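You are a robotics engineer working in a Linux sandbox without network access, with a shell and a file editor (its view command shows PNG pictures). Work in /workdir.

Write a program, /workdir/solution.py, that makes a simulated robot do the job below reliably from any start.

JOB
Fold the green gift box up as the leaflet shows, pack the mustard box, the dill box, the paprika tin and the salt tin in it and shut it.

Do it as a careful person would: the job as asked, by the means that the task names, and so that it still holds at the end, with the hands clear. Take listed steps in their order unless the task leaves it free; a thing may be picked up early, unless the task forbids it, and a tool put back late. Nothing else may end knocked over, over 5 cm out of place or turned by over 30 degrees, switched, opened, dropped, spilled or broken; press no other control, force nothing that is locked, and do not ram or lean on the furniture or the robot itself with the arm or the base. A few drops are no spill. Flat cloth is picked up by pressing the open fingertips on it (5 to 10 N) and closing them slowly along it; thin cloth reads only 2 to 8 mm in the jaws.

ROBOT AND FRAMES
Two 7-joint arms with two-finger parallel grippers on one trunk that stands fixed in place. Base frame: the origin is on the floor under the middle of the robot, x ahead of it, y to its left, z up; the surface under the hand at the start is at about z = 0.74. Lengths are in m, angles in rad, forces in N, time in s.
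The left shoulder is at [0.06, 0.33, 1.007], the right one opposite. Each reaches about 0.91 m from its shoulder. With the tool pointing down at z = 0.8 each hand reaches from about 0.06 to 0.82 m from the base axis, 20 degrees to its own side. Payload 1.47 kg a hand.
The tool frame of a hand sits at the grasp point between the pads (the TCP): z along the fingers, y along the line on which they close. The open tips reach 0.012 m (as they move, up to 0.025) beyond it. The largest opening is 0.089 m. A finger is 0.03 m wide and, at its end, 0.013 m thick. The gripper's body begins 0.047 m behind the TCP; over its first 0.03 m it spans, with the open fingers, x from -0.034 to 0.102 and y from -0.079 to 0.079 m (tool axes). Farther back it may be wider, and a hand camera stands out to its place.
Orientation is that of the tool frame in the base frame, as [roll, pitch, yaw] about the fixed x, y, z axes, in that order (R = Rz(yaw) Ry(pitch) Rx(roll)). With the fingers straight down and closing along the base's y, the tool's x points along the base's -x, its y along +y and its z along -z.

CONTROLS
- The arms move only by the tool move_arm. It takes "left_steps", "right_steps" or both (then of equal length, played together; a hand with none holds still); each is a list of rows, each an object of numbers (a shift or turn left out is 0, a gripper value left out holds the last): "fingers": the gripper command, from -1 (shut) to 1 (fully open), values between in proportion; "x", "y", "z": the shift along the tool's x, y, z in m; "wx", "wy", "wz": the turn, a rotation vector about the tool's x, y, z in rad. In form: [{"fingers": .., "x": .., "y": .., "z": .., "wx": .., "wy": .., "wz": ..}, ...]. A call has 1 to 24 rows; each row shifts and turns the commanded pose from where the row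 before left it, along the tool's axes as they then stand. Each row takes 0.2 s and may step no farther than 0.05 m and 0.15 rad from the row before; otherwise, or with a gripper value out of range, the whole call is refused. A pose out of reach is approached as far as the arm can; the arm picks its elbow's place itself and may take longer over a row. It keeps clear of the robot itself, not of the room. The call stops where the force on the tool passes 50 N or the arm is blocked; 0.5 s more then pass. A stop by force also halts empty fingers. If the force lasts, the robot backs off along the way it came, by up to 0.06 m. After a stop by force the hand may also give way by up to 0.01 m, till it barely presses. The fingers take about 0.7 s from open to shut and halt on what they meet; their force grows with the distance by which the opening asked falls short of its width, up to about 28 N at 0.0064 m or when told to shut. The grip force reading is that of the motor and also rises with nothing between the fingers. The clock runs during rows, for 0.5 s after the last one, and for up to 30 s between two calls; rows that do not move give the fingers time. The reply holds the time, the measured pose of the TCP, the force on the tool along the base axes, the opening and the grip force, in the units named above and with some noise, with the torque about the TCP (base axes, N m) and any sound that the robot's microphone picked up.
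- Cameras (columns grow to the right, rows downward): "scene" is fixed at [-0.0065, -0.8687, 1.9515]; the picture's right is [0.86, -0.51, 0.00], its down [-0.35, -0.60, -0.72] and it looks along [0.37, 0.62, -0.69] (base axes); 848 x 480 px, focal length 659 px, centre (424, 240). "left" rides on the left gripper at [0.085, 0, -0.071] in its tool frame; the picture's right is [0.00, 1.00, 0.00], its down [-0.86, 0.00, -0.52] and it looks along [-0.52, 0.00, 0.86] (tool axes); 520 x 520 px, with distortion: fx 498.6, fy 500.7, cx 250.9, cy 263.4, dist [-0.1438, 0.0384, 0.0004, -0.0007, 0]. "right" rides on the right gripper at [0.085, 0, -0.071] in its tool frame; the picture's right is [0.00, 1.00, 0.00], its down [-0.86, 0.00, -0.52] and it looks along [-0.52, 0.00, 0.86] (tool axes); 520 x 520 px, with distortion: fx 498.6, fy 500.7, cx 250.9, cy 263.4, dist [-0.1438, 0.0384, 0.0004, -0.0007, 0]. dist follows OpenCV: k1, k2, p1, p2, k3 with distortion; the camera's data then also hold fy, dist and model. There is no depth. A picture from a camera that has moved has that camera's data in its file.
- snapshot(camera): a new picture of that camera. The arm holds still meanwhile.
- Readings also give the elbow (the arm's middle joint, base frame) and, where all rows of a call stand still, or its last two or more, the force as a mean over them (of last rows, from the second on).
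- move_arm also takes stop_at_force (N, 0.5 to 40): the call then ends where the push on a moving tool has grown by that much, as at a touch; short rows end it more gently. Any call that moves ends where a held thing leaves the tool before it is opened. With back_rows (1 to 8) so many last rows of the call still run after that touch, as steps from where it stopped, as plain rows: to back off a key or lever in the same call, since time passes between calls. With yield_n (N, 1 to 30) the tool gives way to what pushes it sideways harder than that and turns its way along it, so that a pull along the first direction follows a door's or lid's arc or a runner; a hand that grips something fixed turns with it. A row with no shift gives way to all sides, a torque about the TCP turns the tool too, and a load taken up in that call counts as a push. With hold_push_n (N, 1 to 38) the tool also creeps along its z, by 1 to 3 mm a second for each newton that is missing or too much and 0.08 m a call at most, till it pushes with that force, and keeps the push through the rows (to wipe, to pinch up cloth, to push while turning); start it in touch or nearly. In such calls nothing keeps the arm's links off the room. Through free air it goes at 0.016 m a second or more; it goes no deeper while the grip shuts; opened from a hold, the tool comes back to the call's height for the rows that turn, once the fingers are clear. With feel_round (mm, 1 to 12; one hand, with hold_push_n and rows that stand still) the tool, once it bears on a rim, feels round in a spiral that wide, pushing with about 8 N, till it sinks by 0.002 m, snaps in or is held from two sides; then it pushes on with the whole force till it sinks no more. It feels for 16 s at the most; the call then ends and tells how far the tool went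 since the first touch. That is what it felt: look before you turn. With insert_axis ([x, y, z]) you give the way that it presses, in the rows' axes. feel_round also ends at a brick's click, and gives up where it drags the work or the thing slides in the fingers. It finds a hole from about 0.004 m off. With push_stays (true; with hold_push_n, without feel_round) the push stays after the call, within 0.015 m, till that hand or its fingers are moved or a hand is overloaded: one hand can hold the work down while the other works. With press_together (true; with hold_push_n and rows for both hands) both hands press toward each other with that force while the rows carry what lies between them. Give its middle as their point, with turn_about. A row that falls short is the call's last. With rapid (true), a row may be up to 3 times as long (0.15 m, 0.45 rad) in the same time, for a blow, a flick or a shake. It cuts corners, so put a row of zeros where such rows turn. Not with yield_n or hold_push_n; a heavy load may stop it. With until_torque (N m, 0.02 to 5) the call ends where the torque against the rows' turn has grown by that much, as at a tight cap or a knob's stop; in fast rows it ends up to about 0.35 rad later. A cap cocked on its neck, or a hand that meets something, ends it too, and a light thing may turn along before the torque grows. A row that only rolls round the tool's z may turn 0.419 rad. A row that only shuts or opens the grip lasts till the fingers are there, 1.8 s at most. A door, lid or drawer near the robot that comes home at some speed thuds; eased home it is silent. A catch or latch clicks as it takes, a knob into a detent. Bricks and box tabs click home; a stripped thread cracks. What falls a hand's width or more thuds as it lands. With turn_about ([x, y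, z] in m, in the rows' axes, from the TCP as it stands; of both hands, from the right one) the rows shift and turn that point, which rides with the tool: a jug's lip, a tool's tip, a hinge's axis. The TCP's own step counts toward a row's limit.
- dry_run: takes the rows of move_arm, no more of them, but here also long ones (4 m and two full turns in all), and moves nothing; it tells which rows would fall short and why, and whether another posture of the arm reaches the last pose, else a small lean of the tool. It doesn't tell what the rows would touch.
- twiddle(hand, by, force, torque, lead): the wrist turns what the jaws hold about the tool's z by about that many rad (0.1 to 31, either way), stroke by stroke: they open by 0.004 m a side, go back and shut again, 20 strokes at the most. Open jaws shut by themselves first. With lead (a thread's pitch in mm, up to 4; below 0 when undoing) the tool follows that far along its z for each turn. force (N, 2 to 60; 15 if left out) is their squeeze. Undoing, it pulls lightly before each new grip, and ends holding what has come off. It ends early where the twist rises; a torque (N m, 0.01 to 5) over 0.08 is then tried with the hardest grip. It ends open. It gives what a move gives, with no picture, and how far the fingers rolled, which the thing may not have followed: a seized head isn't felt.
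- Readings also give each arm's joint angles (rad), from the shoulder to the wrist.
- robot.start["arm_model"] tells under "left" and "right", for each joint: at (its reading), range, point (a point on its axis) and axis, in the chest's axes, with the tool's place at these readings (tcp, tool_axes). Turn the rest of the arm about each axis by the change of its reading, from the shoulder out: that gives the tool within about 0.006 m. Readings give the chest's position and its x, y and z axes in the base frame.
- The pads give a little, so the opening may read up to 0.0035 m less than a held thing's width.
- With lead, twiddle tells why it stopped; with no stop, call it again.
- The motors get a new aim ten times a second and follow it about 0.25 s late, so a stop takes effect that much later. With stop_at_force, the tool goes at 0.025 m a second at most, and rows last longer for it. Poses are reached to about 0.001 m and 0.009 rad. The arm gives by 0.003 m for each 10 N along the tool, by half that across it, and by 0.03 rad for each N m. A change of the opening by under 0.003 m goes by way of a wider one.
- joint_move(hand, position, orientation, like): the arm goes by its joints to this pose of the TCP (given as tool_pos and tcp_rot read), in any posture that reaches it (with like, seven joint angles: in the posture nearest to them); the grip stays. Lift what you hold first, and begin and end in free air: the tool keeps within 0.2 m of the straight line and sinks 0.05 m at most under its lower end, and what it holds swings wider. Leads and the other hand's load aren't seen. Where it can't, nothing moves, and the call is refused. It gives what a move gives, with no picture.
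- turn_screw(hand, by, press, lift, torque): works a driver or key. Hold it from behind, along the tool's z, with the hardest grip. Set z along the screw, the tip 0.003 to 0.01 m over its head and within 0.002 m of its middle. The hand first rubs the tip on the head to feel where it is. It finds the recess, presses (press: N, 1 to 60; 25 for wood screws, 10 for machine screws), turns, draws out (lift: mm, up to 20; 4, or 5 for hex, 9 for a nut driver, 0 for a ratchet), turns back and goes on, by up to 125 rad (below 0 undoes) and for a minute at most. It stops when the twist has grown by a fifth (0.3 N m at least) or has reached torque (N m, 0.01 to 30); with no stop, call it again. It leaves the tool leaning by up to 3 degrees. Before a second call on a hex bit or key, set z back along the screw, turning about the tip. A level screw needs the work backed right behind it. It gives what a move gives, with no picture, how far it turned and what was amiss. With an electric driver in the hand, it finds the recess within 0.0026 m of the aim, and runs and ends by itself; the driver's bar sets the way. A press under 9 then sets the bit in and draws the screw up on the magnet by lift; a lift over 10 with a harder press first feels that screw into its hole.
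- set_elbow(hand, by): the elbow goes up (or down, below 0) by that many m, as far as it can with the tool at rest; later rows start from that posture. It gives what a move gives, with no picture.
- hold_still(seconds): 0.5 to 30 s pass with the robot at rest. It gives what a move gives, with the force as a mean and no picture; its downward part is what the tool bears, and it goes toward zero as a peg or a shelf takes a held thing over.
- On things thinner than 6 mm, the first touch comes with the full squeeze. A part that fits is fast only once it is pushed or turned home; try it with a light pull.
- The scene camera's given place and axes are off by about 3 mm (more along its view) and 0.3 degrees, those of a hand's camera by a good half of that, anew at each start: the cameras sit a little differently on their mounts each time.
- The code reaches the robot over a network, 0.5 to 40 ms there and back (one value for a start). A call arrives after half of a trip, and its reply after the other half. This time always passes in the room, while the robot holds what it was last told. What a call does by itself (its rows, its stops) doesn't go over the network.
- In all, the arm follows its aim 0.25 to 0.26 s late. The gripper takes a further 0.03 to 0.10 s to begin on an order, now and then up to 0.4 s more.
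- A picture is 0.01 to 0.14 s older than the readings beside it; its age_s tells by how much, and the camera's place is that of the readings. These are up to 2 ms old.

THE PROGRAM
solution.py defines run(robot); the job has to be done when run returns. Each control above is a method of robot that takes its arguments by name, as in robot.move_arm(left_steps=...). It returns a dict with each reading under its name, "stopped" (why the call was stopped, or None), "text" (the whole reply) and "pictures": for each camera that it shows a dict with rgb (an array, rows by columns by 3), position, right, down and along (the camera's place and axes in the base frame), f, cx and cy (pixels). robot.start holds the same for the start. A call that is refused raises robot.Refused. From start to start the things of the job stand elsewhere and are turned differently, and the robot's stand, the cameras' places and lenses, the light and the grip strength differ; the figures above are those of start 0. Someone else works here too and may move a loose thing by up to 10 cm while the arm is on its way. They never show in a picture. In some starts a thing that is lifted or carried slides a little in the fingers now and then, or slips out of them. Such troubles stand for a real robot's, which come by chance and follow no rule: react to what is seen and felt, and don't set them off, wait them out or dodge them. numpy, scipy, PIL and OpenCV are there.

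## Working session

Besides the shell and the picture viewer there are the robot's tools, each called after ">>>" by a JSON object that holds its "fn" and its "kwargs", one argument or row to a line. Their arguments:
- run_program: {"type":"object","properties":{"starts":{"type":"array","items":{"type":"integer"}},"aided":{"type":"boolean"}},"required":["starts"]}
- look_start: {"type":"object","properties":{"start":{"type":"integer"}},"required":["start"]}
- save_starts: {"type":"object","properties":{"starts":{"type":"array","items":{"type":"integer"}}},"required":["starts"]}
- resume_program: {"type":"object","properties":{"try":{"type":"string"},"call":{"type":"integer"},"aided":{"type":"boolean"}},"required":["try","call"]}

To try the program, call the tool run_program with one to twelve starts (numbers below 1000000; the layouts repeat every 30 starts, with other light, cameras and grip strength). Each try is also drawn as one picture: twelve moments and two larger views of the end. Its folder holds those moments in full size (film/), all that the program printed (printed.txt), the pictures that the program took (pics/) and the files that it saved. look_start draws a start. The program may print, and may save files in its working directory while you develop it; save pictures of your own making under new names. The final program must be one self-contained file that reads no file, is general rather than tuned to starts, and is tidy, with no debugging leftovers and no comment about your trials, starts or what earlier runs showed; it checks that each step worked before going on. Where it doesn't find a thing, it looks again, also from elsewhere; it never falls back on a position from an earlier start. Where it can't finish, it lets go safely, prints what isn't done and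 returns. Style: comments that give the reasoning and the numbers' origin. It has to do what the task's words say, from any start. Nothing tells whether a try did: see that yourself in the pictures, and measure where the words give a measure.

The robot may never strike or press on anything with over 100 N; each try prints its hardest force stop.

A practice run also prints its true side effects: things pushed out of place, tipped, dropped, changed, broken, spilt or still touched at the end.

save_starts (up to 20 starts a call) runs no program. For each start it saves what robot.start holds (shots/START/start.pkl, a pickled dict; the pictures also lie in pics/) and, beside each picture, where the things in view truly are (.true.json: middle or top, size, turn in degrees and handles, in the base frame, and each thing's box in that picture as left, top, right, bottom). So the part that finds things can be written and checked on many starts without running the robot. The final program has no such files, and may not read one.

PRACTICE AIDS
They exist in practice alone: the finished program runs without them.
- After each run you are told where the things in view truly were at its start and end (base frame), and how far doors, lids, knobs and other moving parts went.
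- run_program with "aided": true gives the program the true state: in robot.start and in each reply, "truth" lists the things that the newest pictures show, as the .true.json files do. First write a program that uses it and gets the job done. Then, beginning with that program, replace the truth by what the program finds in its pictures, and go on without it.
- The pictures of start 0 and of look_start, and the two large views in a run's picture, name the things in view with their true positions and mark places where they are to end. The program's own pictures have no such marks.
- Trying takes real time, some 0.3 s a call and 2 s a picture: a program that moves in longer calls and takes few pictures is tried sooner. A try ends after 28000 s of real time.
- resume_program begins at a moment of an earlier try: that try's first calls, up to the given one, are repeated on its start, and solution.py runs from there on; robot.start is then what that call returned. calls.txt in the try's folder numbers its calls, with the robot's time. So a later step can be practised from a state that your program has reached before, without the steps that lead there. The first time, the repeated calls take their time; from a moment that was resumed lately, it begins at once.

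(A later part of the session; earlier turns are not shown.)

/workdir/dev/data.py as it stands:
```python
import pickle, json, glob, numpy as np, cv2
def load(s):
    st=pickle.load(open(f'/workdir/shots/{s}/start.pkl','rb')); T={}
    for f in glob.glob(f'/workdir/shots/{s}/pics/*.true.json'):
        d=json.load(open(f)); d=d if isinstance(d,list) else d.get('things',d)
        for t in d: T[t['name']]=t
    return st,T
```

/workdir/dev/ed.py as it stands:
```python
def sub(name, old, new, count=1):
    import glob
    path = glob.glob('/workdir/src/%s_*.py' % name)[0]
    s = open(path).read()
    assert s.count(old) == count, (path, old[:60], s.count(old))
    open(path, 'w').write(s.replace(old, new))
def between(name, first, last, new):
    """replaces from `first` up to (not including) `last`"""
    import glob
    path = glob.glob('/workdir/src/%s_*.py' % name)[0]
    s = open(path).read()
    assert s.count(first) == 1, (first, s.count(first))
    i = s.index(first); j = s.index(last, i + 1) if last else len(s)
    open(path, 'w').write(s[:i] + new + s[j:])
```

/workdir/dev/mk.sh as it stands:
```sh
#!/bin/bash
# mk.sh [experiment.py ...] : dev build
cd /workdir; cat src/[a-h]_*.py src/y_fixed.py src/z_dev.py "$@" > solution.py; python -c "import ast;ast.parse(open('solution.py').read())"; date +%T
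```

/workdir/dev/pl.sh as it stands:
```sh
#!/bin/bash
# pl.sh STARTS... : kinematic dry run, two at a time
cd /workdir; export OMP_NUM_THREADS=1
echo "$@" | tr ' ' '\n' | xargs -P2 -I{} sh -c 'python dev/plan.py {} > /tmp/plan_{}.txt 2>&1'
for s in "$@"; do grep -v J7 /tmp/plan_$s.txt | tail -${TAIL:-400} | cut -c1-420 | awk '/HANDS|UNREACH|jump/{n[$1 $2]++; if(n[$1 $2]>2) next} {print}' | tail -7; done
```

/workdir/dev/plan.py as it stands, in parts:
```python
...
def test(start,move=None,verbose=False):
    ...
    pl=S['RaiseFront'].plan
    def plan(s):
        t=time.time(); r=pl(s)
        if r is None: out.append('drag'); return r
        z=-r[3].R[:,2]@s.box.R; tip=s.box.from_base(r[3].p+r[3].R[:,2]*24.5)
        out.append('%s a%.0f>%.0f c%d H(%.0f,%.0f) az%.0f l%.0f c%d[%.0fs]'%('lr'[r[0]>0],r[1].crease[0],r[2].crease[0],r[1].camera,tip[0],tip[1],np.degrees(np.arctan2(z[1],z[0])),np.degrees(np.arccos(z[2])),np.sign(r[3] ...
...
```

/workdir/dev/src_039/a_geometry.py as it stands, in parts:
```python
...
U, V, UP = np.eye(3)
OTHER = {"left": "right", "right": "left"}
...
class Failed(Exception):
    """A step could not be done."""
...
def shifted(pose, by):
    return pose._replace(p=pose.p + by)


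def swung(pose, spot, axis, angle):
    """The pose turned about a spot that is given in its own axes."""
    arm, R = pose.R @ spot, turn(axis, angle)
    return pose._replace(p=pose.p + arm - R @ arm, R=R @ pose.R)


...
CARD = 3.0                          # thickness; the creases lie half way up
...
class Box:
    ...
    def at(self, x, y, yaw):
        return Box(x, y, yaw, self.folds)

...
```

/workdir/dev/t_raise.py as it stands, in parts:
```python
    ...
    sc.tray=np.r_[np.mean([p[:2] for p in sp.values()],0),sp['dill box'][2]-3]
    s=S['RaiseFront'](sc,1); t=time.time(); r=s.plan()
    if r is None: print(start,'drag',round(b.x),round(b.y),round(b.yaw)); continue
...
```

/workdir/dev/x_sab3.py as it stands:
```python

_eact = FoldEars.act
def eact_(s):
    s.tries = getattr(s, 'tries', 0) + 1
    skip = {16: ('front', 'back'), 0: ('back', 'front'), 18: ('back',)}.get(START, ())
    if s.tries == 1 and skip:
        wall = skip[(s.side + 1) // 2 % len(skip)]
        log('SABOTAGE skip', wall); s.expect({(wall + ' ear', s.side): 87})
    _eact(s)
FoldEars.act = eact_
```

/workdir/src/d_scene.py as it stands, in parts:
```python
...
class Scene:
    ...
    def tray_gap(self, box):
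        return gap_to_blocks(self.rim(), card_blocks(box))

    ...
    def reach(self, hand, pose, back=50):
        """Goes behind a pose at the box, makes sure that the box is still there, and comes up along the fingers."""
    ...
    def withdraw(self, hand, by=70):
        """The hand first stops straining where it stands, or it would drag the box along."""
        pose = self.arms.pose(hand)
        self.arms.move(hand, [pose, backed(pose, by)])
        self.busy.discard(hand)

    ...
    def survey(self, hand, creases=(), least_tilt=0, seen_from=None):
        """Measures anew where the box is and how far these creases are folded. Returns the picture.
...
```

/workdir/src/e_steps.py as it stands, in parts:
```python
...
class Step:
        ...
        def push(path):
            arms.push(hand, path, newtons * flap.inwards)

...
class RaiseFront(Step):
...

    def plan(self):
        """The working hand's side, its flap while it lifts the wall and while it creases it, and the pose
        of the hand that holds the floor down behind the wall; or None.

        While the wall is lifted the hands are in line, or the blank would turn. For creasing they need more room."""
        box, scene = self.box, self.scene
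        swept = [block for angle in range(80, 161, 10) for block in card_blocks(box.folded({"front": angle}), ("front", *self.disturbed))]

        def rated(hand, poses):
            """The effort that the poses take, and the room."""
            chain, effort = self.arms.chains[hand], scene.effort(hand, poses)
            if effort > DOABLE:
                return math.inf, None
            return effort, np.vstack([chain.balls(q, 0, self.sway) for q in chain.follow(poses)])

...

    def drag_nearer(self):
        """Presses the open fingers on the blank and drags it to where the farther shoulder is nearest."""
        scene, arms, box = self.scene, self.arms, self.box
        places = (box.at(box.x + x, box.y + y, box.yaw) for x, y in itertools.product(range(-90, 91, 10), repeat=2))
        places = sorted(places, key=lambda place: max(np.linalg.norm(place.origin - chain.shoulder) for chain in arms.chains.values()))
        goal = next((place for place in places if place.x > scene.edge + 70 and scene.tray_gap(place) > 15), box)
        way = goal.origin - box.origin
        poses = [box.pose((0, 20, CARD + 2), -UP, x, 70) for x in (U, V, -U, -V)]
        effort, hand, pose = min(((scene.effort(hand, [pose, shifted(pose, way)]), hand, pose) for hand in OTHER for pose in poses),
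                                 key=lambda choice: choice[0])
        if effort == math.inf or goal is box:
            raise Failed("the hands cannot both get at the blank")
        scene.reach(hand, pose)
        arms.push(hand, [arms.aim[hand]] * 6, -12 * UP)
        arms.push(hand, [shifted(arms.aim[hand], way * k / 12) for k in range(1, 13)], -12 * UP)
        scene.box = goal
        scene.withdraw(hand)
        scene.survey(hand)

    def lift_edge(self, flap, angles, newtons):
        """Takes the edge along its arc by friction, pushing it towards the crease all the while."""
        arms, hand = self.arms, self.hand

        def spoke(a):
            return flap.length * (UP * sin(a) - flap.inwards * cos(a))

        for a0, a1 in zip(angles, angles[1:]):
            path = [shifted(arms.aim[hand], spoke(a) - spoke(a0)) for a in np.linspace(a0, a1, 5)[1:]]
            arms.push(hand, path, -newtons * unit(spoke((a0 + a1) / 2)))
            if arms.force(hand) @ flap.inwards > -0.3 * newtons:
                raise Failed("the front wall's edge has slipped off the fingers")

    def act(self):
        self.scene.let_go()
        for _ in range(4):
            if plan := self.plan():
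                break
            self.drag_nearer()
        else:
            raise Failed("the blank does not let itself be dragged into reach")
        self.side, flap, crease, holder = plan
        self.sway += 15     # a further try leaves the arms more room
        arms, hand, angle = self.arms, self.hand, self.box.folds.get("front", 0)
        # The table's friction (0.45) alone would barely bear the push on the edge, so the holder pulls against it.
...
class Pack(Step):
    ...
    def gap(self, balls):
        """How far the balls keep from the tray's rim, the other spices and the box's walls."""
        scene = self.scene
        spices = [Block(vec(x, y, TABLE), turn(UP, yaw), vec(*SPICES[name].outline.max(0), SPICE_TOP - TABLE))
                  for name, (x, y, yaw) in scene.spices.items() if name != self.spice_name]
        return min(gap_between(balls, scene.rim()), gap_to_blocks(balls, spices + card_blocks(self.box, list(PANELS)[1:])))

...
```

```bash
cd /workdir; grep -h "drag_nearer\|SURVEY" runs/037_start25/log.txt | head -22 | cut -c1-140;  grep -h "drag_nearer\|SURVEY" runs/036_start6/log.txt | head -8 | cut -c1-140
```

```text
23 t65 push<drag_nearer:1206 l 0,19,3 F 0,1,11 o71 H-0 box 0,0,0,0 
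24 t68 push<drag_nearer:1206 l 47,-42,3 F -1,3,7 o71 H1 box 27,-47,3,0 
SURVEY 564,296,-65 box 0,0,0,0  cpu0.3
32 t78 push<drag_nearer:1206 l 0,20,2 F 0,0,12 o71 H0 box 0,0,0,0 
33 t81 push<drag_nearer:1206 l 21,-1,3 F -1,2,9 o71 H0 box 11,-17,0,0 
SURVEY 554,278,-65 box -1,0,0,0  cpu0.3
SURVEY 559,270,-74 box 0,-1,0,0 fw=85(85) lfe=-9(-8) rfe=-24(-23) cpu1.0
SURVEY 580,160,0 box 0,0,0,0  cpu0.3
SURVEY 580,158,0 box 0,0,0,0 bw=38(38) cpu0.5
SURVEY 578,143,-1 box 0,1,1,0 bw=91(92) l=-29(-34) lbe=-41(-43) rbe=-44(-43) cpu1.4
SURVEY 581,301,-75 box 1,-1,0,0 l=-50(-37) cpu0.7
SURVEY 579,301,-75 box 0,0,0,0 lfe=88(86) lbe=87(88) l=-37(-39) cpu0.7
SURVEY 579,300,-90 box 0,0,0,0 l=-44(-39) cpu0.7
SURVEY 580,300,-90 box 0,-1,0,0 rfe=85(88) rbe=87(87) l=-37(-39) cpu1.0
SURVEY 579,381,-90 box 0,-1,0,0 l=-46(-40) cpu0.6
SURVEY 580,383,-90 box 1,-2,0,0 row=40(?) l=-47(-40) cpu1.3
SURVEY 580,203,-75 box 0,-2,0,0 l=-61(-40) cpu0.8
SURVEY 582,202,-75 box -1,-4,0,0 row=89(?) riw=98(100) l=-53(-40) cpu1.1
SURVEY 581,200,-74 box -3,-4,-1,0 low=39(?) l=-53(-40) cpu1.0
SURVEY 582,201,-74 box -2,-4,0,0 low=88(?) liw=98(98) l=-51(-40) cpu0.8
SURVEY 576,194,-75 box -2,0,0,0 l=-58(-40) cpu0.7
SURVEY 577,195,-74 box -2,-1,-1,0 l=-56(-40) cpu0.5
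24 t71 push<drag_nearer:1205 l -2,19,3 F 0,0,12 o72 H-0 box 0,1,0,0 
25 t74 push<drag_nearer:1205 l -23,-98,3 F 1,4,8 o72 H0 box -8,-58,2,0 
SURVEY 555,250,-29 box 0,0,0,0  cpu0.3
33 t86 push<drag_nearer:1205 l -1,19,3 F 0,-1,12 o72 H1 box 0,0,0,0 
34 t89 push<drag_nearer:1205 l 7,-76,3 F -2,4,12 o72 H0 box 8,-55,2,0 
SURVEY 535,196,-27 box 1,1,0,0  cpu0.3
SURVEY 532,201,-25 box 0,1,0,0 fw=87(87) lfe=-16(-16) rfe=-17(-16) cpu0.8
SURVEY 531,139,-1 box 0,1,1,0  cpu0.3
```

```bash
cd /workdir; for r in 037_start25 039_start12 039_start7; do echo $r; grep -n " bw=\|^STEP\|SURVEY" runs/$r/log.txt | sed -n '/crease the back/,/lift the left/p' | tail -n +9 | cut -c1-135 | head -24; done
```

```text
037_start25
131:109 t234 move<press_down_to:1305 l 1,-4,124 F -7,-2,26 o3 H0 box 0,-2,0,0 bw=155 rbe=-48 l=-63 lbe=-48 tf=-2
132:110 t235 move<press_down_to:1305 l 1,-4,118 F -4,-2,20 o3 H0 box 0,-2,0,0 bw=161 rbe=-68 l=-70 lbe=-68 tf=-1
133:111 t241 wait<press_down_to:1305 l 1,-3,116 F -3,-2,18 o3 H0 box 1,-2,0,0 bw=162 rbe=-78 l=-72 lbe=-78
134:112 t244 move<walk:1306 l 0,82,154 F 1,0,0 o2 H-1 box -2,12,0,1 low=-2 bw=104 rbe=-43 l=-32 lbe=-43 tf=0
135:113 t245 move<grip:1307 l 0,87,165 F 1,0,0 o88 H0 box -2,11,0,0 bw=95 l=-33
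136:114 t246 move<withdraw:1308 l -1,107,233 F 0,0,0 o88 H0 box -2,12,0,0 bw=92
139:SURVEY 578,143,-1 box 0,1,1,0 bw=91(92) l=-29(-34) lbe=-41(-43) rbe=-44(-43) cpu1.4
140:STEP fold in the left ears call 116 cpu34
145:120 t257 move<grip:1838 l -2,-56,30 F 0,0,0 o3 H0 box 0,0,0,0 fw=90 bw=90 l=-35
146:121 t262 move<slide_box:1839 l -56,143,29 F -1,-1,4 o3 H0 box 0,157,-74,0 low=0 bw=84 l=-37
151:SURVEY 581,301,-75 box 1,-1,0,0 l=-50(-37) cpu0.7
168:142 t314 move<act:1348 l -77,47,23 F -1,0,1 o38 H23 box 0,0,-1,0 bw=87 lbe=128
169:143 t315 move<act:1348 l -70,50,23 F 2,4,0 o18 H23 box 0,0,-1,0 bw=90 lbe=154
172:145 t319 move<act:1351 l -82,48,23 F 1,2,0 o19 H22 box 0,-1,0,0 bw=89 lbe=140
173:146 t320 move<act:1351 l -111,49,22 F 0,1,1 o19 H22 box 0,-1,0,0 bw=88 lbe=88
175:148 t324 move<act:1355 l -85,73,23 F 1,4,0 o18 H23 box -1,-2,0,0 bw=92
179:SURVEY 579,301,-75 box 0,0,0,0 lfe=88(86) lbe=87(88) l=-37(-39) cpu0.7
180:STEP fold in the right ears call 151 cpu38
181:152 t331 move<withdraw:1832 r 68,-34,78 F -1,-1,0 o0 H-1 box 1,-2,0,0 bw=92
188:158 t347 move<grip:1838 l 1,-58,32 F 0,0,0 o3 H-0 box 1,-2,0,0 fw=90 bw=90
189:159 t348 move<slide_box:1839 l -14,-55,31 F 0,-1,3 o3 H-1 box 1,-1,-15,0 bw=88
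194:SURVEY 579,300,-90 box 0,0,0,0 l=-44(-39) cpu0.7
211:179 t395 move<act:1348 r 71,50,22 F -1,2,2 o18 H22 box 0,1,1,0 bw=91 rbe=153
213:181 t400 move<act:1351 r 112,50,23 F 0,0,-1 o18 H23 box 0,0,0,0 bw=87 rbe=87
039_start12
104:90 t219 move<press_down_to:1307 l 3,-5,128 F -9,-2,29 o3 H-1 box 2,1,0,0 bw=152 lbe=-37 rbe=-37 l=-57
105:91 t220 move<press_down_to:1307 l 3,-5,125 F -5,0,24 o3 H1 box 2,1,0,0 bw=155 lbe=-49 rbe=-49 l=-61 tf=-4
106:92 t222 move<press_down_to:1307 l 3,-4,119 F -4,-1,19 o3 H1 box 2,1,0,0 bw=160 lbe=-67 rbe=-67 l=-68 tf=-2
107:93 t223 move<press_down_to:1307 l 3,-4,118 F -5,0,22 o3 H-0 box 2,1,0,0 bw=162 lbe=-76 rbe=-76 l=-70
109:95 t232 move<walk:1308 l 1,82,154 F 0,-1,0 o3 H0 box -1,9,0,0 bw=104 lbe=-44 rbe=-44 l=-32 tf=0
110:96 t234 move<grip:1309 l 0,86,165 F 0,0,0 o89 H-1 box -1,10,0,0 bw=94
111:97 t235 move<withdraw:1310 l -1,108,231 F 1,0,-1 o89 H0 box -1,10,0,0 bw=93
114:SURVEY 484,121,0 box -1,1,0,0 bw=92(93) l=-30(-33) lbe=-44(-44) rbe=-43(-44) cpu1.3
115:STEP fold in the left ears call 99 cpu39
120:103 t248 move<grip:1850 l 1,-56,31 F 0,0,0 o3 H0 box -1,0,0,0 fw=90 bw=92 l=-33
121:104 t254 move<slide_box:1851 l -60,188,31 F -1,0,3 o3 H0 box -5,201,-78,0 bw=84 l=-37
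127:SURVEY 482,322,-90 box 0,-1,0,0 l=-53(-37) cpu0.7
145:126 t306 move<act:1357 l -90,46,22 F -1,0,0 o38 H22 box 0,1,-1,0 bw=89 lbe=112
146:127 t309 move<act:1357 l -70,50,22 F 0,3,1 o18 H22 box 0,0,-1,0 bw=91 lbe=154
150:129 t313 move<act:1360 l -83,48,22 F -1,-1,0 o19 H1 box 6,0,0,0 bw=89 lbe=128
152:131 t317 move<act:1360 l -111,49,22 F -1,0,-1 o19 H23 box 6,0,0,0 bw=91 lbe=88
153:132 t319 move<act:1363 l -84,78,23 F 0,2,0 o18 H22 box 6,0,0,0 bw=92
158:SURVEY 483,317,-90 box 1,-2,0,0 lfe=87(87) lbe=87(88) l=-38(-38) cpu1.1
159:STEP fold in the right ears call 136 cpu47
176:153 t375 move<act:1357 r 90,46,24 F 0,0,0 o38 H22 box 2,-1,1,0 bw=89 rbe=115
180:157 t389 move<act:1363 r 86,79,23 F 0,0,1 o19 H23 box 2,-1,1,0 bw=90
181:158 t390 move<act:1364 r 86,73,23 F -1,3,0 o19 H23 box 2,-2,0,0 bw=92
185:SURVEY 481,315,-90 box 0,0,0,0 rfe=87(88) rbe=87(91) l=-38(-39) cpu0.7
186:STEP lift the right side wall call 161 cpu48
039_start7
115:97 t222 move<press_down_to:1307 l 3,-4,126 F -6,-2,27 o3 H0 box 4,-7,0,0 bw=151 rbe=-36 l=-61 lbe=-36 tf=-1
116:98 t223 move<press_down_to:1307 l 4,-4,123 F -7,-2,26 o3 H0 box 4,-7,0,0 bw=154 rbe=-47 l=-65 lbe=-47
117:99 t224 move<press_down_to:1307 l 4,-4,118 F -3,-3,21 o3 H0 box 4,-7,0,0 bw=159 rbe=-64 l=-71 lbe=-64 tf=1
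118:100 t230 wait<press_down_to:1307 l 4,-4,115 F -1,-2,17 o3 H0 box 4,-7,0,0 bw=162 rbe=-77 l=-74 lbe=-77
119:101 t233 move<walk:1308 l 0,83,154 F 1,0,0 o3 H0 box -2,12,0,1 bw=103 rbe=-42 l=-32 lbe=-42
120:102 t235 move<grip:1309 l 0,87,166 F -1,0,0 o89 H0 box -1,11,-1,0 bw=95 l=-34
121:103 t236 move<withdraw:1310 l 0,108,232 F 0,1,0 o89 H-0 box -1,12,-1,0 bw=92
124:SURVEY 532,184,-1 box -1,0,0,0 bw=95(92) l=-38(-35) lbe=-43(-42) rbe=-44(-42) cpu1.3
125:STEP fold in the left ears call 105 cpu32
130:109 t248 move<grip:1850 l 2,-58,31 F 0,0,1 o3 H1 box -1,-2,0,0 fw=90 bw=89 l=-36
131:110 t254 move<slide_box:1851 l -80,78,31 F -1,3,6 o3 H0 box -23,81,-89,0 low=0 bw=87 l=-37
136:SURVEY 512,265,-90 box 0,-2,0,0 l=-52(-37) cpu0.7
152:130 t303 move<act:1357 l -90,46,22 F -1,1,0 o38 H22 box -1,-1,-1,0 bw=90 lbe=113
155:133 t310 move<act:1360 l -112,48,23 F 0,1,0 o18 H23 box -1,-2,0,0 bw=87 lbe=88
156:134 t312 move<act:1363 l -85,77,20 F 0,1,0 o18 H23 box -1,-2,0,0 bw=91
157:135 t313 move<act:1364 l -85,73,22 F 0,3,-1 o18 H22 box -1,-3,0,0 bw=92
161:SURVEY 511,266,-90 box 0,-2,0,0 lfe=87(86) lbe=87(88) l=-43(-38) cpu1.1
162:STEP fold in the right ears call 138 cpu38
163:139 t322 move<withdraw:1345 r 68,-28,96 F 0,0,0 o0 H1 box 0,-2,0,0 bw=91
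176:150 t352 move<act:1360 r 82,-49,23 F 0,0,0 o19 H1 box -8,2,1,0 fw=85 rfe=129 bw=89
183:157 t369 move<act:1357 r 89,45,23 F 1,0,0 o38 H21 box -8,2,1,0 bw=86 rbe=99
184:158 t372 move<act:1357 r 70,50,23 F -1,3,0 o18 H23 box -8,1,1,0 bw=90 rbe=147
187:160 t376 move<act:1360 r 82,49,22 F 2,0,1 o19 H2 box -14,-1,0,0 bw=88 rbe=112
188:161 t379 push<hold_down:1360 l -39,-5,8 F 2,-1,23 o0 H-1 box -14,-1,0,0 bw=89 rbe=113
```

```bash
cd /workdir/dev; python - <<'EOF'
from ed import *
sub('e','''    def plan(self):
        """The working hand's side''','''    def plan(self, box):
        """The working hand's side''',1)
sub('e','''        box, scene = self.box, self.scene
        swept =''','''        scene = self.scene
        swept =''',1)
sub('e','''if plan := self.plan():''','''if plan := self.plan(self.box):''',1)
between('e','''    def drag_nearer(self):''','''    def lift_edge(self''','''    def drag_nearer(self):
        """Presses the open fingers on the blank and drags it to where the farther shoulder is nearest,
        turning it too if that is not enough. It follows the fingertips by about two thirds of their way."""
        scene, arms, box = self.scene, self.arms, self.box

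        def nearest(yaw):
            places = (box.at(box.x + x, box.y + y, yaw) for x, y in itertools.product(range(-90, 91, 10), repeat=2))
            places = sorted(places, key=lambda place: max(np.linalg.norm(place.origin - chain.shoulder) for chain in arms.chains.values()))
            return next((place for place in places if place.x > scene.edge + 70 and scene.tray_gap(place) > 15), box)

        def way(start):
            return [swung(shifted(start, share * (goal.origin - box.origin)), np.zeros(3), UP, share * (goal.yaw - box.yaw))
                    for share in np.linspace(0, 1, 16)]

        goals = [nearest(box.yaw + angle) for angle in (0, -25, 25)]
        goal = next(filter(self.plan, goals), goals[0])
        poses = [box.pose((0, 20, CARD + 2), -UP, x, 70) for x in (U, V, -U, -V)]
        effort, hand, pose = min(((scene.effort(hand, way(pose)), hand, pose) for hand in OTHER for pose in poses),
                                 key=lambda choice: choice[0])
        if effort == math.inf or goal is box:
            raise Failed("the hands cannot both get at the blank")
        scene.reach(hand, pose)
        arms.push(hand, [arms.aim[hand]] * 6, -12 * UP)
        arms.push(hand, way(arms.aim[hand]), -12 * UP)
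        scene.box = goal
        scene.withdraw(hand)
        scene.survey(hand)

''')
EOF
cd /workdir; sed -i 's/r=s.plan()/r=s.plan(s.box)/' dev/t_raise.py; python - <<'EOF'
p='/workdir/dev/plan.py'; t=open(p).read()
t=t.replace("    def plan(s):\n        t=time.time(); r=pl(s)\n        if r is None: out.append('drag'); return r\n","    def plan(s,bx):\n        t=time.time(); r=pl(s,bx)\n        if r is None or bx is not s.box: out.append('%s(%.0f,%.0f,%.0f)'%('no' if r is None else 'yes',bx.x,bx.y,bx.yaw)); return r\n")
open(p,'w').write(t)
EOF
dev/pl.sh 25 7
```

```text
25 t841 cpu31 no(598,339,-68) no(558,269,-68) yes(558,279,-93) l a25>-40 c1 H(62,35) az-0 l32 c1[2s] LiftBa-1@95,160,0[2s] FoldEa-1@95,300,-75[1s] FoldEa+1@75,300,-90[1s] LiftSi+1@95,380,-90[1s] RollSi+1@75,180,-90[3s] m18[0s] d18[0s] p18[1s] s18[1s] BendLi+1@75,160,-97[0s] shut0 
  jump left [0.47  0.28  1.028] [-1.18  0.25  0.99 -0.01  0.38 -0.07 -0.23]
7 t796 cpu23 no(575,325,-86) yes(515,285,-86) l a25>-40 c1 H(62,35) az-0 l32 c1[2s] LiftBa-1@95,180,-0[2s] FoldEa-1@95,320,-75[2s] FoldEa+1@75,280,-90[2s] Pack+1@95,200,-90[0s] m18[0s] d-12[0s] p0[1s] s18[0s] shut55 
```

```bash
cd /workdir; dev/mk.sh dev/x_sab3.py; SMOKE=1 OMP_NUM_THREADS=1 python dev/plan.py 25 2>&1 | tail -3 | cut -c1-300
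```

```text
20:54:03
25 t841 cpu49 no(598,339,-68) no(558,269,-68) yes(558,279,-93) l a25>-40 c1 H(62,35) az-0 l32 c1[2s] LiftBa-1@95,160,0[2s] FoldEa-1@95,300,-75[3s] FoldEa+1@75,300,-90[2s] LiftSi+1@95,380,-90[2s] RollSi+1@75,180,-90[5s] m18[0s] d18[0s] p18[1s] s18[1s] BendLi+1@75,160,-97[0s] shut0 
```

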